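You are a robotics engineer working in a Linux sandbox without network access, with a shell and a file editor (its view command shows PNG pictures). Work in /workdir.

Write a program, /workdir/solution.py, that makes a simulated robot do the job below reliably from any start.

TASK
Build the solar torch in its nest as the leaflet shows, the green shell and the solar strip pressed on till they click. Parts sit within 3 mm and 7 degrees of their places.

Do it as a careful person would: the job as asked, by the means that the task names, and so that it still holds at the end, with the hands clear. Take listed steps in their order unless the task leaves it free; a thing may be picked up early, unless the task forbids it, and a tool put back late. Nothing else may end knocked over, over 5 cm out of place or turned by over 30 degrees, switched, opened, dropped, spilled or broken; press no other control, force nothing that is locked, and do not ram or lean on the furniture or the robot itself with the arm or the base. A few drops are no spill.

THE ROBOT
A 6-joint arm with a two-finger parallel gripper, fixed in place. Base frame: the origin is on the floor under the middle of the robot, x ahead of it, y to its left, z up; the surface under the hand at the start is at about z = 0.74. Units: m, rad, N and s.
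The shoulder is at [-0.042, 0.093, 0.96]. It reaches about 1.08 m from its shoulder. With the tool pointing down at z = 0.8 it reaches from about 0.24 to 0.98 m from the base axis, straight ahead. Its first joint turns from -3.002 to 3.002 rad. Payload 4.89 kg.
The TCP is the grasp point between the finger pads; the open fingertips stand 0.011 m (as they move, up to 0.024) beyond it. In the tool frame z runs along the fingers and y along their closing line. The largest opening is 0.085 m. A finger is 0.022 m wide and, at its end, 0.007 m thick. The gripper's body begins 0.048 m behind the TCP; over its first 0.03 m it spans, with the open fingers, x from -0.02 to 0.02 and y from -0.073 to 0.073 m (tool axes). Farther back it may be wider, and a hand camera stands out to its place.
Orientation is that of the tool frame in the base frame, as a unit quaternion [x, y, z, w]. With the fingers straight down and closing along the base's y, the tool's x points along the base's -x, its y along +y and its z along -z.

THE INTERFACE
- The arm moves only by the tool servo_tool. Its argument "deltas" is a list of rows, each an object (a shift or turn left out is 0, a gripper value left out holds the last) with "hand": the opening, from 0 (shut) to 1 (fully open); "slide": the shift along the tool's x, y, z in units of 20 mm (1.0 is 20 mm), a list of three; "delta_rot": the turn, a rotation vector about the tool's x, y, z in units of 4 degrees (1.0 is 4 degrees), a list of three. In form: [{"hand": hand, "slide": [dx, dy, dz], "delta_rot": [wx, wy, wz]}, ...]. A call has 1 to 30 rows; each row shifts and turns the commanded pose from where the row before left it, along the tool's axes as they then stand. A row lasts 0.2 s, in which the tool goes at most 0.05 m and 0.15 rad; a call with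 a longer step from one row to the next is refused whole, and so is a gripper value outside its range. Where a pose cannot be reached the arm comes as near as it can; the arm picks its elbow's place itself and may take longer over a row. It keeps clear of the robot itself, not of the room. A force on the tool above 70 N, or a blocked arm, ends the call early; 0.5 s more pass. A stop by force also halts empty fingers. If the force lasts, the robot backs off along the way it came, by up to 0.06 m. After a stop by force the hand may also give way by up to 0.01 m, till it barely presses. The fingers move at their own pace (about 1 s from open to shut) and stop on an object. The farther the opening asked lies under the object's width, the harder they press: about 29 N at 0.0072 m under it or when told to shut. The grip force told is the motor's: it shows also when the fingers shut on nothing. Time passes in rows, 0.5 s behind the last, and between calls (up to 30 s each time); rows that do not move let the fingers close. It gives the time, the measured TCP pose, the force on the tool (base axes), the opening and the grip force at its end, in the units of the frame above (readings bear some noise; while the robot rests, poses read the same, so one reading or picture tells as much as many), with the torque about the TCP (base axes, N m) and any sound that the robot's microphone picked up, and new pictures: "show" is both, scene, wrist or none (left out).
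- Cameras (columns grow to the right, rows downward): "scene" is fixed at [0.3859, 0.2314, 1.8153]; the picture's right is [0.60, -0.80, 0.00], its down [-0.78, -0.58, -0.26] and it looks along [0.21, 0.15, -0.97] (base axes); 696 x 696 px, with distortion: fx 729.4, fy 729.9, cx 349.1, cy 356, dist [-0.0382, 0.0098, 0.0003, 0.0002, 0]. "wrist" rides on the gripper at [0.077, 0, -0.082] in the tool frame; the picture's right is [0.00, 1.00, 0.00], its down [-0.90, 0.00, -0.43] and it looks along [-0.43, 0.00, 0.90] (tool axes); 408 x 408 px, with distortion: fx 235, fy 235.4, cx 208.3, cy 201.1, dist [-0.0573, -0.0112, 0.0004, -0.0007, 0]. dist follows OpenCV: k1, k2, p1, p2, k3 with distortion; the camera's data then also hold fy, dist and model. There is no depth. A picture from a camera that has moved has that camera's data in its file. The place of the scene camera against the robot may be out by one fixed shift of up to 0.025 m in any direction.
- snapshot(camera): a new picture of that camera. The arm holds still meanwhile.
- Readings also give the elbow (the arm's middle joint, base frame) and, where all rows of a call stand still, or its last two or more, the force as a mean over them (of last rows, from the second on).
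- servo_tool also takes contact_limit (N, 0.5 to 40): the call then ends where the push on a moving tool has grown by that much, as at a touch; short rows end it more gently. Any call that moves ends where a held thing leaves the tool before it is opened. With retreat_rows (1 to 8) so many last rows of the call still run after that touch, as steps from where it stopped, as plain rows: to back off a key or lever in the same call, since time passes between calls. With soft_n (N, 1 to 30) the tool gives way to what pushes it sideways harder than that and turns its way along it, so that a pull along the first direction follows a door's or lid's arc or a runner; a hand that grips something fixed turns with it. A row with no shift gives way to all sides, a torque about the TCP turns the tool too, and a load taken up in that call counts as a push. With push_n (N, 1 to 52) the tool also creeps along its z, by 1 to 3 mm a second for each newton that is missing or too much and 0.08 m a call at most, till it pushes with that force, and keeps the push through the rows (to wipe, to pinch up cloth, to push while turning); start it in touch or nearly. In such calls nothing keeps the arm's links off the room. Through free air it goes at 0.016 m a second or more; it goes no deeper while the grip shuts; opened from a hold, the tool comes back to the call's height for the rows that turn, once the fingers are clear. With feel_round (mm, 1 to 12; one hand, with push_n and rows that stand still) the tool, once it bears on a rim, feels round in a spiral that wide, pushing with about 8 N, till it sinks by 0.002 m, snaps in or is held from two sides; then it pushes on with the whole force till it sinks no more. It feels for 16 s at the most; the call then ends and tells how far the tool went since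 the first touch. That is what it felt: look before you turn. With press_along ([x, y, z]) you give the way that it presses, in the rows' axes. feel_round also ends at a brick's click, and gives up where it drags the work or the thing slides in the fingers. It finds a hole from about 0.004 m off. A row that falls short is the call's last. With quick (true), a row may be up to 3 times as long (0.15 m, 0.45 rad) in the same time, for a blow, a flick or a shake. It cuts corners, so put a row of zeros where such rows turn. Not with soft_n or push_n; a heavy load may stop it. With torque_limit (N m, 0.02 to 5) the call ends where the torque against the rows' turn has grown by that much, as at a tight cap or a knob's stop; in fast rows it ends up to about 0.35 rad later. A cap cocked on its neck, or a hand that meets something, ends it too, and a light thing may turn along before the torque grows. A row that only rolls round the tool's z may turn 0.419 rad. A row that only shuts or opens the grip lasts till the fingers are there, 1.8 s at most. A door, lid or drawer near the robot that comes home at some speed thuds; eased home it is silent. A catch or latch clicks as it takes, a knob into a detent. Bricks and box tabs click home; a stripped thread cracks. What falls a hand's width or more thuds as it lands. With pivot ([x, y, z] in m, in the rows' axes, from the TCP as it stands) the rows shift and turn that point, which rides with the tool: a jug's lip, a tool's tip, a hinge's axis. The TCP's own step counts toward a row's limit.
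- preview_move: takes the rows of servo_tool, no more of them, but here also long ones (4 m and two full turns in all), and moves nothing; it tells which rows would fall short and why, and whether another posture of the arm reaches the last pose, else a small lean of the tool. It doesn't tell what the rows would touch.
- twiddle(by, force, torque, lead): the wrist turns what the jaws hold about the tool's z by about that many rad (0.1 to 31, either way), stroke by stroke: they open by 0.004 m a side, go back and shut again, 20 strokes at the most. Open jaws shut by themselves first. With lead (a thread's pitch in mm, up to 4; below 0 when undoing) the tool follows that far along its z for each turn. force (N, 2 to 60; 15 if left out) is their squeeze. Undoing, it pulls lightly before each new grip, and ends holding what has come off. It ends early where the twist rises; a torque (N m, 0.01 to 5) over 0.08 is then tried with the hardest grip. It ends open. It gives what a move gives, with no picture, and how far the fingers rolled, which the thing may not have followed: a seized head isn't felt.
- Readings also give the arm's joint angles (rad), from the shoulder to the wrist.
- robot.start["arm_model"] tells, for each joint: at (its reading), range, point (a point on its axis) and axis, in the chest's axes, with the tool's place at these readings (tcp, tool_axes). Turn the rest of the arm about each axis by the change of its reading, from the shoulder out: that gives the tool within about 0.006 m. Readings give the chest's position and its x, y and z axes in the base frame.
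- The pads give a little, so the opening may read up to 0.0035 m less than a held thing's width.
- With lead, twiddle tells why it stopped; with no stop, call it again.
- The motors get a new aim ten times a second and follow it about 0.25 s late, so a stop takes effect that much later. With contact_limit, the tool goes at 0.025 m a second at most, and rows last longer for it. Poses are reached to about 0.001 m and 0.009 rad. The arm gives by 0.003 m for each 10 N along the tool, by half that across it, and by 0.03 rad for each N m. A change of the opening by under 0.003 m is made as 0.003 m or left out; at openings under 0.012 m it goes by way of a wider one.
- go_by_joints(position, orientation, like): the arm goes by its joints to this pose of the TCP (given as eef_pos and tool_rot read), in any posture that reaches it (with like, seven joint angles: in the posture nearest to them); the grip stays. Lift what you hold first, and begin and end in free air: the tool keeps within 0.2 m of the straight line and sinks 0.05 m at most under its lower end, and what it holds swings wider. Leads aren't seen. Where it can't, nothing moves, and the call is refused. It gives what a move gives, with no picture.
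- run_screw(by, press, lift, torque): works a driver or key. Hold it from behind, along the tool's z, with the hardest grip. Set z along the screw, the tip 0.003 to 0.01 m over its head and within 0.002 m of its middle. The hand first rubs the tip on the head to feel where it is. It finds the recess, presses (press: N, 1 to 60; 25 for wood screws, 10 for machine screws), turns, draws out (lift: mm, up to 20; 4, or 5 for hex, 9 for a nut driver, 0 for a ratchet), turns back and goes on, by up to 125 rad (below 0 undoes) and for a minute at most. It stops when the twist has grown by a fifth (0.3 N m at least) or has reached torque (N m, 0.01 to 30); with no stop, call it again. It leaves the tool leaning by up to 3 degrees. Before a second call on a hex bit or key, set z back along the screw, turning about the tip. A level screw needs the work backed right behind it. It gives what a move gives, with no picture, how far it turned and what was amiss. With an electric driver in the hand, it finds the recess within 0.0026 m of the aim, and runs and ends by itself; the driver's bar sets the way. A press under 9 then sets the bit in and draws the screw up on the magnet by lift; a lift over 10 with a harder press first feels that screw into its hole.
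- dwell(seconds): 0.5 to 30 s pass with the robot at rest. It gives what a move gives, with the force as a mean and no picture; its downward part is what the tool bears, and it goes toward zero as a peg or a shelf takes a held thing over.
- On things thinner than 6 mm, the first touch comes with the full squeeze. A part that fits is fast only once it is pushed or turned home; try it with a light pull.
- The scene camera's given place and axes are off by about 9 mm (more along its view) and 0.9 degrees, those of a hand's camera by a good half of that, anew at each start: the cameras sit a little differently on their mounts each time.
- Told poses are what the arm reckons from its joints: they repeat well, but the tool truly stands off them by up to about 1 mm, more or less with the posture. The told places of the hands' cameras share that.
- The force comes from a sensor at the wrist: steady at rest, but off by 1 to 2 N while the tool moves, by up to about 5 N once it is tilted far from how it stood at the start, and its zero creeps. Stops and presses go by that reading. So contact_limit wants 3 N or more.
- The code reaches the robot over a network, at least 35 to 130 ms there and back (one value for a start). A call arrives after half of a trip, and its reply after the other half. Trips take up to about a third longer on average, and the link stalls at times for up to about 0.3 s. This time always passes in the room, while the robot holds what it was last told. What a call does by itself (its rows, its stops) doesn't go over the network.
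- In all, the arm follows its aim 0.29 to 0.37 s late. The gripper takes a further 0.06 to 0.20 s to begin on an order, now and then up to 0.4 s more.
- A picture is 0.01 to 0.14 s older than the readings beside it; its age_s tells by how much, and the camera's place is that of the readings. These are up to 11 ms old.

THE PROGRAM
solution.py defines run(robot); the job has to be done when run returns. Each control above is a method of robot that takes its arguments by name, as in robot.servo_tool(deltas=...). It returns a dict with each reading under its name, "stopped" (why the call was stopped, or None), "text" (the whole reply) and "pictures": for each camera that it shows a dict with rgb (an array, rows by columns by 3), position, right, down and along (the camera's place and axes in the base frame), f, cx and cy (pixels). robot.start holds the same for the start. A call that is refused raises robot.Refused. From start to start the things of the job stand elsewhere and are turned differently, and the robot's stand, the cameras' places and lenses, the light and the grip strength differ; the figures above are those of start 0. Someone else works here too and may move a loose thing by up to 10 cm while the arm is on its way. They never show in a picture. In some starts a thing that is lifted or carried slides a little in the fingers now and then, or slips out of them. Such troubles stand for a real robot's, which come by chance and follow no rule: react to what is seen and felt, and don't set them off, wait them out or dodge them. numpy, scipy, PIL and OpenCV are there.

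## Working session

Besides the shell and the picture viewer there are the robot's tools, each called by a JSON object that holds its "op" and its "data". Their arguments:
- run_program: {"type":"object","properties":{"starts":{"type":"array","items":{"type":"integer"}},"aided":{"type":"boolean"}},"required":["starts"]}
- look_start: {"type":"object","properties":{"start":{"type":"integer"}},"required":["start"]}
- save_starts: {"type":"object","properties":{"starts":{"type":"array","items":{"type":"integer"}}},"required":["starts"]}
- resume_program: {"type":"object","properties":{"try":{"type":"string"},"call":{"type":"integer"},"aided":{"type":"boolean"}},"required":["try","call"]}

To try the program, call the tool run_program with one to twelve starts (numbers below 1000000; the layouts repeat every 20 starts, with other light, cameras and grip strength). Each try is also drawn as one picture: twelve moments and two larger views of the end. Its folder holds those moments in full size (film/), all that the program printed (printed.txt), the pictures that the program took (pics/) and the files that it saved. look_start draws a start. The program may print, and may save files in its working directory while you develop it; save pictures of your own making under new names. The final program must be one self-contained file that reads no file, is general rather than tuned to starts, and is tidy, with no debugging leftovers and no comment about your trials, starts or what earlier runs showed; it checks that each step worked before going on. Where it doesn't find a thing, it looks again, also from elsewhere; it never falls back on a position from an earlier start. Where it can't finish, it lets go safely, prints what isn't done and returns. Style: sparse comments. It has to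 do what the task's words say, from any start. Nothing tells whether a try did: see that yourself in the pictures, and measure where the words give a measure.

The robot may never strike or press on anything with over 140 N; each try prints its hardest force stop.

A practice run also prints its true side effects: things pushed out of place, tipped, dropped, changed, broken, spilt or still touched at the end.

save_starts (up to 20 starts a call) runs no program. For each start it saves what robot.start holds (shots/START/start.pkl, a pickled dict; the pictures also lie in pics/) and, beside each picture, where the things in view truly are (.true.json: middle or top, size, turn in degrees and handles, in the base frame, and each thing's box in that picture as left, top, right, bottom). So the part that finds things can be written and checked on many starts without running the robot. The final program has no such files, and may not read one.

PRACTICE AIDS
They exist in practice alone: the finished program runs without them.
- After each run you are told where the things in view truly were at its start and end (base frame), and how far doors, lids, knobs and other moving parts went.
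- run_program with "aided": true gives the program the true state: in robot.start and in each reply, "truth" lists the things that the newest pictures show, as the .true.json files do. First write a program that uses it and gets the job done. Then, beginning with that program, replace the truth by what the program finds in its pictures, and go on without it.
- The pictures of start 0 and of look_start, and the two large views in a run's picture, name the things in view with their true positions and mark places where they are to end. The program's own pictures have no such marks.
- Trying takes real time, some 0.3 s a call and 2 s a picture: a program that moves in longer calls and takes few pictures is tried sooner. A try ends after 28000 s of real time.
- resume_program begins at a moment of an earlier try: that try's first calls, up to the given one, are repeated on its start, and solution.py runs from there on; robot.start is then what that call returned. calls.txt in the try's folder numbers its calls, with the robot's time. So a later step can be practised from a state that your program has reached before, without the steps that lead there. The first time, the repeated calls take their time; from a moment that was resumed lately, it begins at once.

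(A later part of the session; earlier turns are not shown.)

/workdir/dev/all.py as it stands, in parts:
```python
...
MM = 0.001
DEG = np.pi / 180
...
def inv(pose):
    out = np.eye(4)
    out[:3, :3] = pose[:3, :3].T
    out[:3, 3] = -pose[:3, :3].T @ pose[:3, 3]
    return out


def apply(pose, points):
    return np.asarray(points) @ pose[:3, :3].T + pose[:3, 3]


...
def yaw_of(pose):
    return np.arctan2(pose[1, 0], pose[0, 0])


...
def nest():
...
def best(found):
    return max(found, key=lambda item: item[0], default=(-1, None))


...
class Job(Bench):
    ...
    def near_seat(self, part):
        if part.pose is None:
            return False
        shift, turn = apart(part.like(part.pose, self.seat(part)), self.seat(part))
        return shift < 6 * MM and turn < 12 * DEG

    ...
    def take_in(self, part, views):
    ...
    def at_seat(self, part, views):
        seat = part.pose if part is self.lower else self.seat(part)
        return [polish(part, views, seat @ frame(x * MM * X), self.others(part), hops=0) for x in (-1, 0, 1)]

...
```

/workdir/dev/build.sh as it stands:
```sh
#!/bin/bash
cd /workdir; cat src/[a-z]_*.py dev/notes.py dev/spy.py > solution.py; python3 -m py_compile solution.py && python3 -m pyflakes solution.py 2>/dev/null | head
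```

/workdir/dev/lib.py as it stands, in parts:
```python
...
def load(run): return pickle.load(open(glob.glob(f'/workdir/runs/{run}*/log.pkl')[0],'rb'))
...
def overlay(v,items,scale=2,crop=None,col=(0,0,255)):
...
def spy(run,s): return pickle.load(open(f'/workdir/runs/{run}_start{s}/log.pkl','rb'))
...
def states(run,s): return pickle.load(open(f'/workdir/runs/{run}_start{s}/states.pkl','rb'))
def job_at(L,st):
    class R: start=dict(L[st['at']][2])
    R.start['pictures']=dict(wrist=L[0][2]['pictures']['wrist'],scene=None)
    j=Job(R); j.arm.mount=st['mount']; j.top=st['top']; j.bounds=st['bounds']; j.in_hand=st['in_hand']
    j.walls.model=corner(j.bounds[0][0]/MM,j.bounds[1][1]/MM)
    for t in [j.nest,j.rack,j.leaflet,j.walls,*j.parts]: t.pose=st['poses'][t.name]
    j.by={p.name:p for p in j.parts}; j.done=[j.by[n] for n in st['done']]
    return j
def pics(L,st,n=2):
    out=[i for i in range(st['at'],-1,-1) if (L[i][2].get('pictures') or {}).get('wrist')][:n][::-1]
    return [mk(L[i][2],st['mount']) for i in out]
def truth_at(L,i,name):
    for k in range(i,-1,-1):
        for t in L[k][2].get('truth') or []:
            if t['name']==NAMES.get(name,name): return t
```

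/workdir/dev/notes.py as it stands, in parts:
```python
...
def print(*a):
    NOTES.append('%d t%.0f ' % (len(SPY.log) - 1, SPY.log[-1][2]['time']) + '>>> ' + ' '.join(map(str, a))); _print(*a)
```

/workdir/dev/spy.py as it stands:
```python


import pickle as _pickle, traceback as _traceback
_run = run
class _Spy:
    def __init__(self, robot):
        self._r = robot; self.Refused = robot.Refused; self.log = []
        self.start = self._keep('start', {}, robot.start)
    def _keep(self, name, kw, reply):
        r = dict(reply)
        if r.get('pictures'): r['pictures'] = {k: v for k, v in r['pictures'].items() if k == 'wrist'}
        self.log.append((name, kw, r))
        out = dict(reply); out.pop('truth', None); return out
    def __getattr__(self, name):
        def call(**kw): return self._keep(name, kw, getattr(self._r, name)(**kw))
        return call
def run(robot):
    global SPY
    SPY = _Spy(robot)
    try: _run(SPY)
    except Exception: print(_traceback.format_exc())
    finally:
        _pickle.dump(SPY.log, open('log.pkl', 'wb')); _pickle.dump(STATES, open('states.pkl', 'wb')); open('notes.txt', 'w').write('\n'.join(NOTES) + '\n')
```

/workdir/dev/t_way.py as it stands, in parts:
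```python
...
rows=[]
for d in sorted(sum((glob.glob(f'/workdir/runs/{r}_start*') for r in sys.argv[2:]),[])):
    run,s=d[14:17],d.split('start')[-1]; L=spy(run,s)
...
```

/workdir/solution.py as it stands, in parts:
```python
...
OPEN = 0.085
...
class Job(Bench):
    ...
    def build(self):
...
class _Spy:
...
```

```bash
cd /workdir; cat > dev/inject.py <<'E'


import os as _os, sys as _sys
_PLAN = {}
def _plan(robot):
    import re
    seed = int(abs(robot.start['pictures']['scene']['f']) * 1000 + abs(robot.start['eef_pos'][0]) * 1e4)
    rng = np.random.default_rng(seed)
    pool = POOL
    names = rng.choice(pool, COUNT, replace=False)
    _PLAN.update({str(n): rng.uniform(.15, 1.) for n in names})
_old_getattr = _Spy.__getattr__
def _getattr(self, name):
    plain = _old_getattr(self, name)
    if name != 'servo_tool': return plain
    def call(**kw):
        f = _sys._getframe(1); names = []
        while f: names.append((f.f_code.co_name, f.f_locals.get('self'))); f = f.f_back
        job = next((s for n, s in names if isinstance(s, Job)), None)
        if job and job.held and job.held.name in _PLAN and any(n == 'travel' for n, _ in names) and len(kw['deltas']) > 5:
            share = _PLAN.pop(job.held.name); k = max(1, int(share * len(kw['deltas'])))
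            plain(deltas=kw['deltas'][:k] + [{}], show='none')
            plain(deltas=[{'hand': min(1, (job.arm.gap + .012) / OPEN)}])
            out = plain(deltas=[{'hand': 0}]); out['stopped'] = 'INJECT %s left the tool' % job.held.name
            SPY.log[-1][2]['stopped'] = out['stopped']
            return out
        return plain(**kw)
    return call
_Spy.__getattr__ = _getattr
_run2 = run
def run(robot):
    _plan(robot); _run2(robot)
E
cat > dev/build_inject.sh <<'E'
#!/bin/bash
cd /workdir; dev/build.sh; cat dev/inject.py >> solution.py; echo "POOL, COUNT = $1, $2" >> solution.py; python3 -m py_compile solution.py
E
chmod +x dev/build_inject.sh; dev/build_inject.sh '["lower shell","pin block","battery","switch","lamp cup","lens","green shell","solar strip"]' 3; tail -3 solution.py
```

```text
def run(robot):
    _plan(robot); _run2(robot)
POOL, COUNT = ["lower shell","pin block","battery","switch","lamp cup","lens","green shell","solar strip"], 3
```

{"op": "run_program", "data": {"starts": [52,53,54,55,56,57,58,59,60,61], "aided": true}}

```text
start 52: the program ran to its end; ended at 737 s after 203 calls; force stops 0; side effects: none; picture: runs/019_start52/film.png
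truly, at the start (base frame, m): lower shell middle [0.35, 0.441, 0.75], turned -16.0 degrees; charging pin block middle [0.726, -0.058, 0.751], turned -40.0 degrees; torch battery middle [0.56, 0.167, 0.751], turned -38.0 degrees; circuit board middle [0.898, -0.025, 0.747], turned -80.0 degrees; switch block middle [0.65, 0.385, 0.75], turned 18.0 degrees; lamp cup middle [0.743, 0.103, 0.771], turned -135.0 degrees; round lens middle [0.699, 0.147, 0.771], turned -45.0 degrees; upper shell middle [0.446, 0.606, 0.754], turned -119.0 degrees; solar strip middle [0.812, 0.034, 0.76], turned -45.0 degrees
truly, at the end (base frame, m): lower shell middle [0.599, 0.302, 0.767], turned -45.0 degrees; charging pin block middle [0.55, 0.351, 0.778], turned -45.0 degrees; torch battery middle [0.576, 0.325, 0.778], turned -45.0 degrees; circuit board middle [0.604, 0.297, 0.784], turned -45.0 degrees; switch block middle [0.622, 0.279, 0.777], turned -45.0 degrees; lamp cup middle [0.676, 0.199, 0.754], turned -61.0 degrees; round lens middle [0.699, 0.147, 0.771], turned -45.0 degrees; upper shell middle [0.446, 0.606, 0.754], turned -119.0 degrees; solar strip middle [0.812, 0.034, 0.76], turned -45.0 degrees; leaflet middle [0.823, 0.476, 0.873], turned -46.0 degrees
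lower shell: INJECT lower shell left the tool
lamp cup: INJECT lamp cup left the tool
lamp cup: something is in the fingers' way
lamp cup: something is in the fingers' way
lamp cup: something is in the fingers' way
lamp cup: something is in the fingers' way
lamp cup: something is in the fingers' way
lamp cup: something is in the fingers' way
lamp cup: something is in the fingers' way
lamp cup: something is in the fingers' way
lamp cup: something is in the fingers' way
lamp cup: something is in the fingers' way
lamp cup: something is in the fingers' way
lamp cup: something is in the fingers' way
lamp cup: something is in the fingers' way
Stopped: no success with the lamp cup.
Not fitted: lamp cup, lens, green shell, solar strip

start 53: the program ran to its end; ended at 760 s after 248 calls; force stops 0; side effects: none; picture: runs/019_start53/film.png
truly, at the start (base frame, m): lower shell middle [0.013, 0.549, 0.75], turned -2.0 degrees; charging pin block middle [0.126, 0.669, 0.751], turned 14.0 degrees; torch battery middle [0.463, 0.403, 0.751], turned 67.0 degrees; circuit board middle [0.14, 0.38, 0.747], turned -105.0 degrees; switch block middle [0.167, 0.659, 0.75], turned 103.0 degrees; lamp cup middle [0.453, 0.498, 0.771], turned -90.0 degrees; round lens middle [0.39, 0.498, 0.771], turned 0.0 degrees; upper shell middle [-0.111, 0.687, 0.754], turned -122.0 degrees; solar strip middle [0.55, 0.498, 0.76], turned 0.0 degrees
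truly, at the end (base frame, m): lower shell middle [0.21, 0.537, 0.767], turned 0.0 degrees; round lens middle [0.288, 0.536, 0.779], turned -14.0 degrees; upper shell middle [0.21, 0.537, 0.794], turned 0.0 degrees; solar strip middle [0.395, 0.552, 0.741], turned 4.0 degrees; leaflet middle [0.228, 0.819, 0.873], turned 1.0 degrees
pin block: INJECT pin block left the tool
battery: INJECT battery left the tool
switch: it is not where it was
switch: it is not where it was
solar strip: INJECT solar strip left the tool
solar strip: there is no way to take it
solar strip: there is no way to take it
solar strip: there is no way to take it
solar strip: there is no way to take it
solar strip: there is no way to take it
solar strip: there is no way to take it
solar strip: there is no way to take it
solar strip: there is no way to take it
solar strip: there is no way to take it
solar strip: there is no way to take it
solar strip: there is no way to take it
solar strip: there is no way to take it
solar strip: there is no way to take it
Stopped: no success with the solar strip.
Not fitted: solar strip

start 54: the program ran to its end; ended at 697 s after 278 calls; force stops 0; side effects: none; picture: runs/019_start54/film.png
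truly, at the start (base frame, m): lower shell middle [0.085, 0.465, 0.75], turned 12.0 degrees; charging pin block middle [0.477, 0.651, 0.751], turned 140.0 degrees; torch battery middle [0.582, 0.819, 0.751], turned -113.0 degrees; circuit board middle [0.674, 0.618, 0.747], turned -14.0 degrees; switch block middle [0.254, 0.663, 0.75], turned 177.0 degrees; lamp cup middle [0.503, 0.548, 0.771], turned -90.0 degrees; round lens middle [0.44, 0.548, 0.771], turned 0.0 degrees; upper shell middle [-0.044, 0.603, 0.754], turned -27.0 degrees; solar strip middle [0.6, 0.548, 0.76], turned 0.0 degrees
truly, at the end (base frame, m): lower shell middle [0.26, 0.588, 0.767], turned 0.0 degrees; upper shell middle [0.26, 0.589, 0.794], turned 0.0 degrees; solar strip middle [0.249, 0.59, 0.798], turned 0.0 degrees; leaflet middle [0.271, 0.854, 0.873], turned 4.0 degrees
pin block: INJECT pin block left the tool
pin block: it is not where it was
pin block: it does not go in
switch: INJECT switch left the tool
lens: INJECT lens left the tool
The torch is built.

start 55: the program ran to its end; ended at 480 s after 150 calls; force stops 0; side effects: none; picture: runs/019_start55/film.png
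truly, at the start (base frame, m): lower shell middle [0.503, -0.023, 0.75], turned -104.0 degrees; charging pin block middle [0.718, -0.652, 0.751], turned -144.0 degrees; torch battery middle [0.615, -0.701, 0.751], turned -6.0 degrees; circuit board middle [0.451, -0.457, 0.747], turned 14.0 degrees; switch block middle [0.711, -0.223, 0.75], turned -4.0 degrees; lamp cup middle [0.548, -0.553, 0.771], turned 180.0 degrees; round lens middle [0.548, -0.49, 0.771], turned -90.0 degrees; upper shell middle [0.617, 0.026, 0.754], turned -78.0 degrees; solar strip middle [0.548, -0.647, 0.76], turned -95.0 degrees
truly, at the end (base frame, m): lower shell middle [0.588, -0.311, 0.767], turned -90.0 degrees; charging pin block middle [0.588, -0.241, 0.778], turned -90.0 degrees; torch battery middle [0.587, -0.278, 0.778], turned -90.0 degrees; circuit board middle [0.588, -0.318, 0.784], turned -90.0 degrees; switch block middle [0.739, -0.254, 0.747], turned 157.0 degrees; lamp cup middle [0.548, -0.553, 0.771], turned 180.0 degrees; round lens middle [0.548, -0.49, 0.771], turned -90.0 degrees; upper shell middle [0.617, 0.026, 0.754], turned -78.0 degrees; solar strip middle [0.548, -0.647, 0.76], turned -95.0 degrees; leaflet middle [0.872, -0.239, 0.873], turned -88.0 degrees
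pin block: INJECT pin block left the tool
switch: INJECT switch left the tool
switch: it is not where it was
switch: there is no way to take it
switch: there is no way to take it
switch: there is no way to take it
switch: there is no way to take it
switch: there is no way to take it
switch: there is no way to take it
switch: there is no way to take it
switch: there is no way to take it
switch: there is no way to take it
switch: there is no way to take it
switch: there is no way to take it
switch: there is no way to take it
Stopped: no success with the switch.
Not fitted: switch, lamp cup, lens, green shell, solar strip

start 56: the program ran to its end; ended at 670 s after 244 calls; force stops 0; side effects: none; picture: runs/019_start56/film.png
truly, at the start (base frame, m): lower shell middle [0.421, 0.292, 0.75], turned -48.0 degrees; charging pin block middle [0.777, -0.119, 0.751], turned -155.0 degrees; torch battery middle [0.61, 0.117, 0.751], turned -116.0 degrees; circuit board middle [0.715, 0.003, 0.747], turned 18.0 degrees; switch block middle [0.542, 0.338, 0.75], turned 147.0 degrees; lamp cup middle [0.814, 0.032, 0.771], turned -135.0 degrees; round lens middle [0.769, 0.076, 0.771], turned -45.0 degrees; upper shell middle [0.44, 0.489, 0.754], turned 144.0 degrees; solar strip middle [0.88, -0.041, 0.76], turned -43.0 degrees; leaflet middle [0.897, 0.321, 0.873], turned -28.0 degrees
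truly, at the end (base frame, m): lower shell middle [0.671, 0.233, 0.767], turned -45.0 degrees; round lens middle [0.726, 0.178, 0.779], turned 26.0 degrees; upper shell middle [0.67, 0.232, 0.794], turned -45.0 degrees; solar strip middle [0.662, 0.24, 0.798], turned -45.0 degrees; leaflet middle [0.897, 0.321, 0.873], turned -28.0 degrees
pin block: INJECT pin block left the tool
battery: stopped in row 2: the held thing left the tool; the commanded pose is now the measured one
lamp cup: INJECT lamp cup left the tool
lens: INJECT lens left the tool
The torch is built.

start 57: the program ran to its end; ended at 877 s after 286 calls; force stops 0; side effects: none; picture: runs/019_start57/film.png
truly, at the start (base frame, m): lower shell middle [0.412, 0.371, 0.75], turned -51.0 degrees; charging pin block middle [0.723, 0.318, 0.751], turned 110.0 degrees; torch battery middle [0.465, 0.229, 0.751], turned -21.0 degrees; circuit board middle [0.868, 0.188, 0.747], turned 175.0 degrees; switch block middle [0.571, 0.445, 0.75], turned -72.0 degrees; lamp cup middle [0.743, 0.103, 0.771], turned -135.0 degrees; round lens middle [0.699, 0.147, 0.771], turned -45.0 degrees; upper shell middle [0.482, 0.506, 0.754], turned 63.0 degrees; solar strip middle [0.812, 0.034, 0.76], turned -45.0 degrees
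truly, at the end (base frame, m): lower shell middle [0.6, 0.303, 0.767], turned -45.0 degrees; upper shell middle [0.601, 0.304, 0.794], turned -45.0 degrees; solar strip middle [0.731, 0.018, 0.741], turned -54.0 degrees; leaflet middle [0.812, 0.49, 0.873], turned -46.0 degrees
lower shell: INJECT lower shell left the tool
lower shell: there is no way to take it
lower shell: there is no way to take it
lower shell: there is no way to take it
lower shell: there is no way to take it
lamp cup: INJECT lamp cup left the tool
lamp cup: it is not where it was
solar strip: INJECT solar strip left the tool
solar strip: it is not where it was
solar strip: it was not found
solar strip: it was not found
solar strip: it was not found
solar strip: it was not found
solar strip: it was not found
solar strip: it was not found
solar strip: it was not found
solar strip: it was not found
solar strip: it was not found
solar strip: it was not found
solar strip: it was not found
solar strip: it was not found
Stopped: no success with the solar strip.
Not fitted: solar strip

start 58: the program ran to its end; ended at 791 s after 255 calls; force stops 0; side effects: none; picture: runs/019_start58/film.png
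truly, at the start (base frame, m): lower shell middle [0.13, 0.457, 0.75], turned -4.0 degrees; charging pin block middle [0.529, 0.387, 0.751], turned 129.0 degrees; torch battery middle [0.275, 0.452, 0.751], turned 36.0 degrees; circuit board middle [0.547, 0.613, 0.747], turned 141.0 degrees; switch block middle [0.132, 0.563, 0.75], turned -30.0 degrees; lamp cup middle [0.553, 0.548, 0.771], turned -90.0 degrees; round lens middle [0.49, 0.548, 0.771], turned 0.0 degrees; upper shell middle [-0.006, 0.63, 0.754], turned -76.0 degrees; solar strip middle [0.65, 0.548, 0.76], turned 0.0 degrees
truly, at the end (base frame, m): lower shell middle [0.31, 0.588, 0.767], turned 0.0 degrees; charging pin block middle [0.241, 0.587, 0.778], turned 0.0 degrees; torch battery middle [0.278, 0.588, 0.778], turned 0.0 degrees; circuit board middle [0.547, 0.613, 0.747], turned 141.0 degrees; switch block middle [0.132, 0.563, 0.75], turned -30.0 degrees; lamp cup middle [0.553, 0.548, 0.771], turned -90.0 degrees; round lens middle [0.49, 0.548, 0.771], turned 0.0 degrees; upper shell middle [-0.006, 0.63, 0.754], turned -76.0 degrees; solar strip middle [0.65, 0.548, 0.76], turned 0.0 degrees; leaflet middle [0.413, 0.765, 0.873], turned -1.0 degrees
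pin block: INJECT pin block left the tool
pin block: the fingers did not close on it
pin block: there is no way to take it
pin block: there is no way to take it
pin block: there is no way to take it
pin block: there is no way to take it
pin block: there is no way to take it
pin block: there is no way to take it
pin block: it does not go in
battery: INJECT battery left the tool
battery: it is not where it was
battery: it was not found
battery: it was not found
battery: it was not found
battery: it was not found
battery: it was not found
battery: it is not where it was
battery: it was not found
battery: it was not found
battery: it was not found
battery: it was not found
battery: it was not found
battery: it was not found
Stopped: no success with the battery.
Not fitted: battery, circuit board, switch, lamp cup, lens, green shell, solar strip

start 59: the program ran to its end; ended at 665 s after 208 calls; force stops 0; side effects: none; picture: runs/019_start59/film.png
truly, at the start (base frame, m): lower shell middle [0.668, 0.078, 0.75], turned -112.0 degrees; charging pin block middle [0.737, -0.194, 0.751], turned -119.0 degrees; torch battery middle [0.729, -0.361, 0.751], turned 2.0 degrees; circuit board middle [0.51, -0.274, 0.747], turned -100.0 degrees; switch block middle [0.518, -0.065, 0.75], turned -90.0 degrees; lamp cup middle [0.548, -0.453, 0.771], turned 180.0 degrees; round lens middle [0.548, -0.39, 0.771], turned -90.0 degrees; upper shell middle [0.419, -0.218, 0.754], turned 108.0 degrees; solar strip middle [0.547, -0.556, 0.76], turned -89.0 degrees; leaflet middle [0.877, -0.21, 0.873], turned -90.0 degrees
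truly, at the end (base frame, m): lower shell middle [0.588, -0.211, 0.767], turned -90.0 degrees; charging pin block middle [0.587, -0.141, 0.778], turned -89.0 degrees; torch battery middle [0.586, -0.178, 0.778], turned -90.0 degrees; circuit board middle [0.587, -0.217, 0.784], turned -90.0 degrees; switch block middle [0.588, -0.243, 0.777], turned -90.0 degrees; lamp cup middle [0.587, -0.27, 0.779], turned 13.0 degrees; round lens middle [0.587, -0.288, 0.779], turned -36.0 degrees; upper shell middle [0.419, -0.218, 0.754], turned 108.0 degrees; solar strip middle [0.547, -0.556, 0.76], turned -89.0 degrees; leaflet middle [0.877, -0.21, 0.873], turned -90.0 degrees
lower shell: INJECT lower shell left the tool
lens: INJECT lens left the tool
lens: it is not where it was
lens: it is not where it was
lens: it is not where it was
lens: it is not where it was
lens: it is not where it was
lens: it is not where it was
lens: it is not where it was
lens: it is not where it was
lens: it is not where it was
lens: it is not where it was
lens: it is not where it was
lens: it is not where it was
lens: it is not where it was
Stopped: no success with the lens.
Not fitted: lens, green shell, solar strip

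start 60: the program ran to its end; ended at 398 s after 125 calls; force stops 0; side effects: none; picture: runs/019_start60/film.png
truly, at the start (base frame, m): lower shell middle [0.568, 0.514, 0.75], turned -34.0 degrees; charging pin block middle [0.792, 0.212, 0.751], turned 149.0 degrees; torch battery middle [0.726, 0.336, 0.751], turned 118.0 degrees; circuit board middle [0.721, 0.454, 0.747], turned 61.0 degrees; switch block middle [0.661, 0.409, 0.75], turned -132.0 degrees; lamp cup middle [0.743, 0.173, 0.771], turned -135.0 degrees; round lens middle [0.699, 0.218, 0.771], turned -45.0 degrees; upper shell middle [0.506, 0.736, 0.754], turned 87.0 degrees; solar strip middle [0.818, 0.103, 0.76], turned -45.0 degrees
truly, at the end (base frame, m): lower shell middle [0.599, 0.373, 0.767], turned -45.0 degrees; charging pin block middle [0.55, 0.422, 0.778], turned -45.0 degrees; torch battery middle [0.576, 0.395, 0.778], turned -45.0 degrees; circuit board middle [0.603, 0.368, 0.784], turned -45.0 degrees; switch block middle [0.641, 0.399, 0.758], turned -100.0 degrees; lamp cup middle [0.743, 0.173, 0.771], turned -135.0 degrees; round lens middle [0.699, 0.218, 0.771], turned -45.0 degrees; upper shell middle [0.506, 0.736, 0.754], turned 87.0 degrees; solar strip middle [0.818, 0.103, 0.76], turned -45.0 degrees; leaflet middle [0.867, 0.519, 0.873], turned -44.0 degrees
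switch: INJECT switch left the tool
switch: there is no way to take it
switch: there is no way to take it
switch: there is no way to take it
switch: there is no way to take it
switch: there is no way to take it
switch: there is no way to take it
switch: there is no way to take it
switch: there is no way to take it
switch: there is no way to take it
switch: there is no way to take it
switch: there is no way to take it
switch: there is no way to take it
switch: there is no way to take it
Stopped: no success with the switch.
Not fitted: switch, lamp cup, lens, green shell, solar strip

start 61: the program ran to its end; ended at 345 s after 119 calls; force stops 0; side effects: none; picture: runs/019_start61/film.png
truly, at the start (base frame, m): lower shell middle [0.534, 0.526, 0.75], turned -58.0 degrees; charging pin block middle [0.756, 0.413, 0.751], turned -110.0 degrees; torch battery middle [0.724, 0.119, 0.751], turned 115.0 degrees; circuit board middle [0.827, 0.283, 0.747], turned -18.0 degrees; switch block middle [0.603, 0.304, 0.75], turned 65.0 degrees; lamp cup middle [0.814, 0.173, 0.771], turned -135.0 degrees; round lens middle [0.769, 0.218, 0.771], turned -45.0 degrees; upper shell middle [0.485, 0.351, 0.754], turned -63.0 degrees; solar strip middle [0.882, 0.105, 0.76], turned -45.0 degrees
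truly, at the end (base frame, m): lower shell middle [0.671, 0.374, 0.767], turned -45.0 degrees; charging pin block middle [0.622, 0.422, 0.778], turned -45.0 degrees; torch battery middle [0.648, 0.397, 0.778], turned -45.0 degrees; circuit board middle [0.675, 0.369, 0.784], turned -45.0 degrees; switch block middle [0.694, 0.352, 0.777], turned 135.0 degrees; lamp cup middle [0.814, 0.173, 0.771], turned -135.0 degrees; round lens middle [0.769, 0.218, 0.771], turned -45.0 degrees; upper shell middle [0.485, 0.351, 0.754], turned -63.0 degrees; solar strip middle [0.882, 0.105, 0.76], turned -45.0 degrees
pin block: INJECT pin block left the tool
switch: it is not where it was
switch: there is no place to look from
switch: there is no place to look from
switch: there is no place to look from
switch: there is no place to look from
switch: there is no place to look from
switch: there is no place to look from
switch: there is no place to look from
switch: there is no place to look from
switch: there is no place to look from
switch: there is no place to look from
switch: there is no place to look from
switch: there is no place to look from
Stopped: no success with the switch.
Not fitted: switch, lamp cup, lens, green shell, solar strip
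```

```bash
cd /workdir; sed -n '/gripped switch/,$p' runs/019_start61/notes.txt | head -14 | cut -c1-250; echo; sed -n '/INJECT battery/,$p' runs/019_start58/notes.txt | head -8 | cut -c1-250; echo; sed -n '/INJECT lens/,$p' runs/019_start59/notes.txt | head -12 | cut -c1-250; echo;  sed -n '/INJECT solar/,$p' runs/019_start57/notes.txt | head -8 | cut -c1-250; echo;  sed -n '/INJECT lamp/,$p' runs/019_start52/notes.txt | head -12 | cut -c1-250
```

```text
90 t270 gripped switch 12.10 [-0.29 -0.00 -0.35] 26.00
92 t276 in hand switch 0.584 0.612
92 t276 slid [0.025 0.038 0.767] [0. 0.149 0.]
92 t276 truth switch err [-0.01 -0.53 -0.58] yaw 180 tilt 1/2
94 t278 down switch [0 0] 0.008 -0.41 [-0.37 0.059 -0.00] False
99 t291 torch [0.416 0.374 0.676 0.683] [0.229 1.08 -0.13] [-0.06 -0.07 0.309]
99 t291 locate switch [[0.498 0.222] [0.503 0.223] [0.443 0.227] [0.512 0.223] [0.503 0.223] [0.554 0.224] [0.546 0.233] [0.529 0.229] [0.51 0.235] [0.325 0.00] [0.141 0.00]]
99 t291 find switch []
99 t291 >>> switch: it is not where it was
107 t327 find switch [[0.131 0.] [0.18 0.] [0.148 0.073] [0.251 0.042]] err [369.96 -645.45 -26.67] yaw 27 tilt 180/0
107 t327 >>> switch: there is no place to look from
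108 t332 >>> switch: there is no place to look from
109 t333 >>> switch: there is no place to look from
110 t334 >>> switch: there is no place to look from

161 t463 >>> battery: INJECT battery left the tool
166 t474 torch [0.672 0.744 0.419 0.738] [0.153 -0.53 0.26] [2.59 -0.03 -0.38]
166 t474 locate battery [[0.409 0.495] [0.399 0.473] [0.385 0.42]]
166 t474 find battery []
166 t474 >>> battery: it is not where it was
174 t517 find battery []
174 t517 >>> battery: it was not found
181 t539 find battery []

125 t331 >>> lens: INJECT lens left the tool
132 t353 torch [0.707 0.85 0.515 0.574] [0.553 -0.79 0.716] [3.19 -0.01 0.357]
132 t353 locate lens [[0.415 0.26] [0.434 0.32] [0.33 0.191]]
132 t353 find lens [[0.27 0.006]] err [-16.86 202.73 -38.66] yaw 35 tilt 90/88
132 t353 >>> lens: it is not where it was
135 t366 locate lens [[0.333 0.059] [0.231 0.003]]
135 t366 find lens []
135 t366 >>> lens: it is not where it was
143 t397 find lens [[0.386 0.077] [0.728 0.005] [0.395 0.009] [0.401 0.007]] err [-7.11 -68.56 -38.67] yaw -104 tilt 90/88
145 t406 torch [0.697 0.8 0.454 0.537] [0.16 -0.82 0.459] [2.49 -0.00 0.171]
145 t406 locate lens [[0.409 0.11] [0.394 0.135] [0.306 0.132] [0.342 0.155]]
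145 t406 find lens [[0.312 0.049]] err [-32.65 60.04 -38.59] yaw 40 tilt 90/88

195 t584 >>> solar strip: INJECT solar strip left the tool
200 t597 locate solar strip [[0.452 0.00]]
200 t597 find solar strip []
200 t597 >>> solar strip: it is not where it was
208 t632 find solar strip []
208 t632 >>> solar strip: it was not found
215 t654 find solar strip []
215 t654 >>> solar strip: it was not found

109 t305 >>> lamp cup: INJECT lamp cup left the tool
114 t316 locate lamp cup [[0.778 0.529] [0.349 0.589] [0.28 0.577]]
114 t316 truth lamp cup err [0.609 0.351 0.148] yaw -10 tilt 90/0
114 t316 off seat lamp cup [67.33 -19.43 -23.69] [0. -89.60 3.93]
114 t316 detour lamp cup [0.609 0.359 -0.70] 0.045 [-0.00 0. 1.00]
116 t338 hover lamp cup 0.85 0.779 [0.006 0.012 0.445]
117 t340 >>> lamp cup: something is in the fingers' way
121 t351 locate lamp cup [[0.86 0.564] [0.354 0.637] [0.341 0.582]]
121 t351 truth lamp cup err [0.487 0.479 0.443] yaw -13 tilt 90/0
121 t351 off seat lamp cup [67.29 -19.28 -23.40] [0. -89.73 4.00]
121 t351 detour lamp cup [0.61 0.358 -0.70] 0.045 [-0.00 0. 1.00]
123 t373 hover lamp cup 0.87 0.79 [-0.03 0.158 0.92]
```

```bash
cd /workdir; cat dev/mont.py; cat > dev/see.py <<'E'
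import sys; from lib import *
def true_pose(p,t):
    return t
ims=[]
for spec in sys.argv[2:]:
    run,s,at=spec.split('/'); L=spy(run,s); st=[x for x in states(run,s) if x['at']==int(at)][-1]; j=job_at(L,st); p=j.by[st['part']]
    t=truth_at(L,st['at'],p.name); print(spec,p.name,np.round(apply(inv(j.nest.pose),t['centre'])/MM),t['yaw']-yaw_of(j.nest.pose)/DEG,t['tilt'], 'believed', None if p.pose is None else np.round(apply(inv(j.nest.pose),p.middle)/MM))
    for v in pics(L,st): ims.append(cv2.resize(overlay(v,[],3,(np.array(t['centre']),int(sys.argv[1]))),(390,390)))
while len(ims)%4: ims.append(ims[0]*0)
cv2.imwrite('/tmp/see.png',np.vstack([np.hstack(ims[i:i+4]) for i in range(0,len(ims),4)]))
E
python3 dev/see.py 65 019/61/99 019/58/166 019/59/132 019/57/200
```

```text
import sys,cv2,numpy as np
def mont(ims,out,cols=3,size=None,labels=None):
    if size: ims=[cv2.resize(i,(size,int(size*i.shape[0]/i.shape[1])),interpolation=cv2.INTER_CUBIC) for i in ims]
    ims=[i.copy() for i in ims]
    if labels:
        for i,l in zip(ims,labels): cv2.putText(i,str(l),(4,16),cv2.FONT_HERSHEY_SIMPLEX,.5,(0,255,255),1)
    H=max(i.shape[0] for i in ims);W=max(i.shape[1] for i in ims)
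    ims=[cv2.copyMakeBorder(i,0,H-i.shape[0],0,W-i.shape[1],cv2.BORDER_CONSTANT) for i in ims]
    while len(ims)%cols: ims.append(np.zeros_like(ims[0]))
    cv2.imwrite(out,np.vstack([np.hstack(ims[i:i+cols]) for i in range(0,len(ims),cols)]))
if __name__=='__main__':
    f=sys.argv[4:]
    mont([cv2.imread(x) for x in f],sys.argv[1],int(sys.argv[2]),int(sys.argv[3]),[x.split('/')[-1] for x in f])
019/61/99 switch [31.  2. 37.] 180.10227241763647 0 believed [32.  1. 37.]
019/58/166 battery [-31.   0.  38.] -0.021917196447926914 3 believed [-33.  -0.  11.]
019/59/132 lens [78. -1. 40.] 54.043117071880644 88 believed [80. -0.  1.]
019/57/200 solar strip [ 295. -108.    2.] -8.863546341640813 180 believed [303. -35.   1.]
```

View /tmp/see.png

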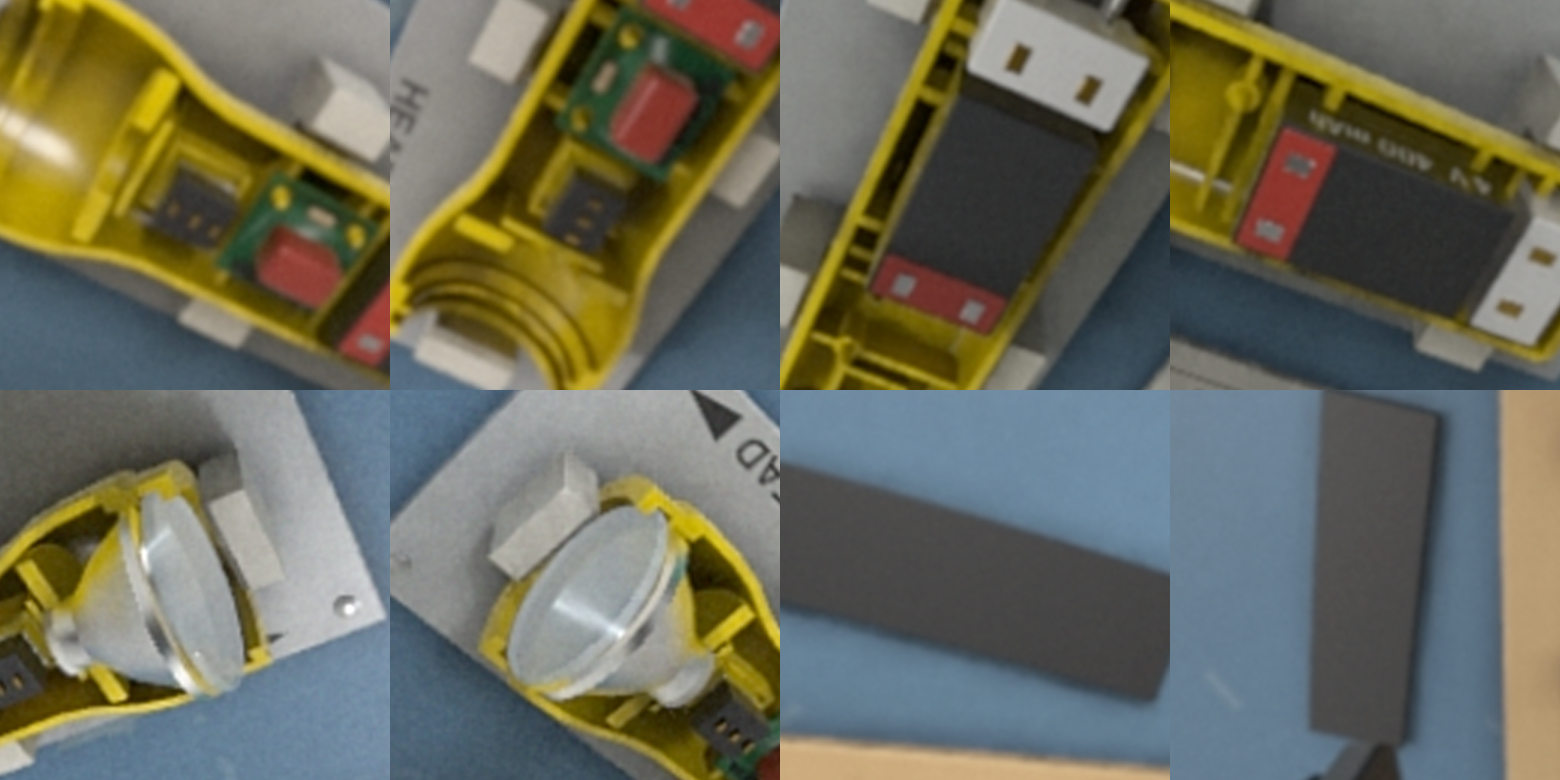

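```bash
cd /workdir; for s in 53 55 60 58 57; do grep -m1 -B4 "no way" runs/019_start$s/notes.txt | cut -c1-200; echo; done; python3 - <<'E'
import sys; sys.path.insert(0,'dev')
from lib import *
L=spy('019',52)
for i in (116,117,118): print(i,L[i][2]['eef_pos'],L[i][2]['ft_force'],L[i][2]['moment'],L[i][2]['finger_gap'],L[i][2]['stopped'],len(L[i][1]['deltas']))
E
```

```text
205 t577 >>> solar strip: INJECT solar strip left the tool
210 t588 locate solar strip [[0.82 0.68] [0.16 0.398]]
210 t588 truth solar strip err [0.298 1.05 0.501] yaw 0 tilt 0/0
210 t588 off seat solar strip [196.39 17.35 -55.03] [2.84 -0.18 4.51]
210 t588 >>> solar strip: there is no way to take it

112 t322 >>> switch: it is not where it was
115 t336 locate switch [[0.56 0.594] [0.558 0.593] [0.362 0.603]]
115 t336 truth switch err [-1.17 1.03 0.701] yaw 157 tilt 90/90
115 t336 off seat switch [-86.86 150.26 -37.39] [49.04 -77.52 52.69]
115 t336 >>> switch: there is no way to take it

87 t267 torch [0.84 0.84 0.501 0.513] [-0.10 -1.45 0.323] [3.44 -0.07 -0.00]
87 t267 locate switch [[0.229 0.372] [0.584 0.591] [0.469 0.584] [0.446 0.562] [0.406 0.55]]
87 t267 truth switch err [-0.36 -0.03 0.241] yaw -0 tilt 1/0
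87 t267 off seat switch [-20.90 47.60 -22.09] [-2.05 -1.02 -55.12]
87 t267 >>> switch: there is no way to take it

47 t161 >>> pin block: the fingers did not close on it
51 t172 locate pin block [[0.445 0.742] [0.37 0.735] [0.311 0.712]]
51 t172 truth pin block err [0.483 -0.16 1.56] yaw 0 tilt 179/128
51 t172 off seat pin block [134.94 -100.81 -23.81] [64.17 -166.49 3.33]
51 t172 >>> pin block: there is no way to take it

22 t95 >>> lower shell: INJECT lower shell left the tool
27 t107 locate lower shell [[0.748 0.76] [0.69 0.706] [0.425 0.713]]
27 t107 truth lower shell err [-3.50 7.20 3.43] yaw 2 tilt 180/5
27 t107 off seat lower shell [-157.40 -68.23 -11.83] [179.76 -8.92 0.367]
27 t107 >>> lower shell: there is no way to take it

116 [0.669, 0.1936, 0.8108] [0.1, -0.4, -2.2] [0.14, -0.19, 0.03] 0.0499 None 14
117 [0.6689, 0.1935, 0.7845] [-1.4, -1.5, -1.2] [0.11, -0.15, 0.07] 0.0499 stopped in row 9: the force on the tool changed by as much as was asked; the commanded pose now lies on the row's line, as far along as the tool got 9
118 [0.6686, 0.1944, 0.8144] [0.0, -0.5, -2.2] [0.15, -0.23, 0.01] 0.0499 None 3
```

```bash
cd /workdir; cat > dev/t_empty.py <<'E'
import sys,lib; from lib import *
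res={}
for d in sorted(sum((glob.glob(f'/workdir/runs/{r}_start*') for r in sys.argv[1:]),[])):
    run,s=d[14:17],d.split('start')[-1]; L=spy(run,s)
    for st in states(run,s):
        if st['tag']!='inspect': continue
        j=job_at(L,st); p=j.by[st['part']]; j.lean=3
        if not j.near_seat(p) or not j.near_seat(j.lower) or p is j.strip or p in j.done: continue
        t=truth_at(L,st['at'],p.name)
        if np.linalg.norm(p.middle-t['centre'])>.004: continue
        vs=pics(L,st); j.take_in(p,vs); b=best(j.at_seat(p,vs)); res.setdefault((p.name,'full'),[]).append((b[0],b[2],b[3])); p.pose=b[1]
        n=j.parts[j.parts.index(p)+1]
        if n is j.strip: continue
        b=best(j.at_seat(n,vs)); n.pose=b[1]; res.setdefault((n.name,'empty'),[]).append((b[0],b[2],b[3]))
pickle.dump(res,open('/tmp/empty_%s.pkl'%sys.argv[1],'wb'))
E
python3 dev/t_empty.py 017 016 & python3 dev/t_empty.py 018 019; wait; python3 - <<'E'
import pickle,numpy as np
np.set_printoptions(precision=2,suppress=True,linewidth=200)
a,b=(pickle.load(open(f'/tmp/empty_{r}.pkl','rb')) for r in ('017','018'))
for k in sorted(a):
    x=np.array(a[k]+b[k]); print(k,len(x),'merit',np.percentile(x[:,0],[0,10,50,90,100]),'q',np.percentile(x[:,1],[0,50,100]),'cover',np.percentile(x[:,2],[0,50,100]))
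E
```

```text
('battery', 'empty') 42 merit [0. 0. 0. 0. 0.] q [0.28 0.4  0.47] cover [0. 0. 0.]
('battery', 'full') 42 merit [0.64 0.72 0.76 0.81 0.85] q [0.53 0.65 0.74] cover [0.52 0.56 0.6 ]
('circuit board', 'empty') 42 merit [0.   0.   0.   0.   0.77] q [0.24 0.34 0.69] cover [0.   0.   0.41]
('circuit board', 'full') 41 merit [0.68 0.74 0.8  0.84 0.86] q [0.59 0.7  0.77] cover [0.43 0.46 0.48]
('green shell', 'empty') 35 merit [0. 0. 0. 0. 0.] q [0.22 0.33 0.42] cover [0. 0. 0.]
('green shell', 'full') 35 merit [0.61 0.63 0.74 0.81 0.85] q [0.48 0.62 0.73] cover [0.59 0.63 0.65]
('lamp cup', 'empty') 40 merit [0.18 0.2  0.24 0.27 0.76] q [0.26 0.34 0.68] cover [0.1  0.11 0.36]
('lamp cup', 'full') 39 merit [0.37 0.74 0.85 0.91 0.92] q [0.28 0.75 0.83] cover [0.43 0.49 0.52]
('lens', 'empty') 39 merit [0.01 0.01 0.05 0.1  0.55] q [0.22 0.37 0.62] cover [0.03 0.04 0.13]
('lens', 'full') 35 merit [0.64 0.67 0.76 0.82 0.86] q [0.53 0.66 0.77] cover [0.38 0.51 0.58]
('lower shell', 'full') 42 merit [0.85 0.9  0.98 1.02 1.04] q [0.72 0.85 0.91] cover [0.53 0.65 0.67]
('pin block', 'empty') 42 merit [0. 0. 0. 0. 0.] q [0.23 0.3  0.37] cover [0. 0. 0.]
('pin block', 'full') 42 merit [0.85 0.88 0.91 0.94 0.96] q [0.76 0.82 0.88] cover [0.41 0.44 0.48]
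('switch', 'empty') 41 merit [0. 0. 0. 0. 0.] q [0.24 0.36 0.51] cover [0. 0. 0.]
('switch', 'full') 40 merit [0.55 0.6  0.68 0.77 0.8 ] q [0.5  0.63 0.74] cover [0.22 0.3  0.36]
```

```bash
cd /workdir; sed -n '/INJECT pin/,/does not go/p' runs/019_start54/notes.txt | grep -v "in hand\|slid" | cut -c1-150 | head -24; echo; sed -n '/INJECT pin/,/does not go/p' runs/019_start58/notes.txt | grep -v "in hand\|slid\|no way\|off seat" | cut -c1-150 | tail -32 | head -18; echo;  grep -B3 -A2 "switch: it is not" runs/019_start53/notes.txt | cut -c1-200
```

```text
37 t126 >>> pin block: INJECT pin block left the tool
42 t138 torch [0.83 0.83 0.83 0.459] [0.045 0.165 0.277] [-2.48 -0.01 -0.81]
42 t138 locate pin block [[0.166 0.004] [0.191 0.00] [0.146 0.003]]
42 t138 find pin block [[0.705 0.695]] err [-1.65 -0.33 -0.45] yaw 179 tilt 0/90
42 t138 >>> pin block: it is not where it was
45 t153 locate pin block [[0.721 0.772] [0.606 0.703] [0.512 0.724]]
45 t153 truth pin block err [0.94 0.366 -0.12] yaw 18 tilt 89/90
45 t153 off seat pin block [86.83 117.10 -20.93] [-48.56 77.02 53.08]
45 t153 detour pin block [-0.63 0.307 -0.70] 0.021 [0.00 -1.00 0.00]
48 t166 hover pin block 0.643 0.737 [-0.00 -0.32 -0.21]
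50 t170 gripped pin block 21.20 [1.46 0.00 -1.62] 35.00
52 t176 truth pin block err [-0.48 0.193 0.653] yaw 0 tilt 90/90
54 t180 down pin block [0 0] 0.047 -2.50 [0.222 0.22 -0.29] True
59 t192 locate pin block [[0.765 0.753] [0.665 0.688] [0.629 0.698]]
59 t192 truth pin block err [-0.60 0.418 -0.12] yaw -1 tilt 90/90
59 t192 off seat pin block [71.05 -138.49 -31.25] [-86.92 -0.04 0.412]
59 t192 detour pin block [-0.19 -0.68 -0.70] 0.019 [0.00 0.00 1.00]
61 t200 hover pin block 0.749 0.81 [0.222 0. -0.06]
63 t204 gripped pin block 14.00 [0.368 0.00 0.95] 33.17
65 t211 truth pin block err [2.34 -0.18 4.09] yaw 0 tilt 0/15
67 t214 down pin block [0 0] 5.98 -2.50 [-3.75 1.54 -4.41] True
68 t216 truth pin block err [2.43 -0.08 4.06] yaw -0 tilt 0/15
70 t218 down pin block [1 0] 6.08 -2.50 [-4.24 1.57 -4.07] True
71 t220 truth pin block err [2.05 -0.44 3.94] yaw -0 tilt 0/15

54 t182 truth pin block err [0.655 -0.30 1.81] yaw -0 tilt 180/128
57 t197 locate pin block [[0.4 0.734] [0.399 0.736] [0.27 0.785]]
57 t197 truth pin block err [0.542 -0.08 1.73] yaw 0 tilt 180/128
60 t212 locate pin block [[0.405 0.739] [0.264 0.789] [0.367 0.728]]
60 t212 truth pin block err [0.315 -0.04 1.42] yaw -1 tilt 179/128
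63 t228 locate pin block [[0.39 0.735] [0.263 0.788] [0.377 0.739]]
63 t228 truth pin block err [0.441 -0.00 1.67] yaw 0 tilt 180/128
66 t244 locate pin block [[0.402 0.732] [0.274 0.788] [0.386 0.737]]
66 t244 truth pin block err [0.618 -0.22 1.84] yaw -0 tilt 180/128
69 t259 locate pin block [[0.417 0.734] [0.26 0.784] [0.241 0.76]]
69 t259 truth pin block err [1.54 1.38 5.66] yaw 2 tilt 51/128
71 t271 hover pin block 0.427 0.212 [-0.46 -1.14 0.565]
73 t275 gripped pin block 26.10 [0.344 -0.00 -0.73] 40.00
75 t282 truth pin block err [3.91 -0.30 2.45] yaw 0 tilt 2/178
77 t285 down pin block [0 0] 6.24 -1.03 [-0.43 -0.48 -6.23] True
78 t287 truth pin block err [3.71 0.394 2.75] yaw 0 tilt 2/178
80 t290 down pin block [1 0] 6.34 -1.03 [-0.13 -0.58 -6.32] True
81 t292 truth pin block err [4.31 -0.20 2.75] yaw 0 tilt 2/178

110 t305 off seat circuit board [0.121 0.196 0.223] [-0.20 1.39 0.068]
112 t313 locate switch []
112 t313 find switch [[0.00 0.]] err [286.41 257.87 -4.48] yaw 105 tilt 90/0
112 t313 >>> switch: it is not where it was
115 t328 locate switch [[0.015 0.00] [0.012 0.00] [0.002 0.00]]
115 t328 find switch []
115 t328 >>> switch: it is not where it was
123 t357 find switch [[0.467 0.307] [0.334 0.072] [0.351 0.022] [0.229 0.034]] err [1.35 -0.52 0.168] yaw 29 tilt 0/0
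125 t371 locate switch [[0.714 0.498] [0.712 0.497] [0.507 0.453]]
```

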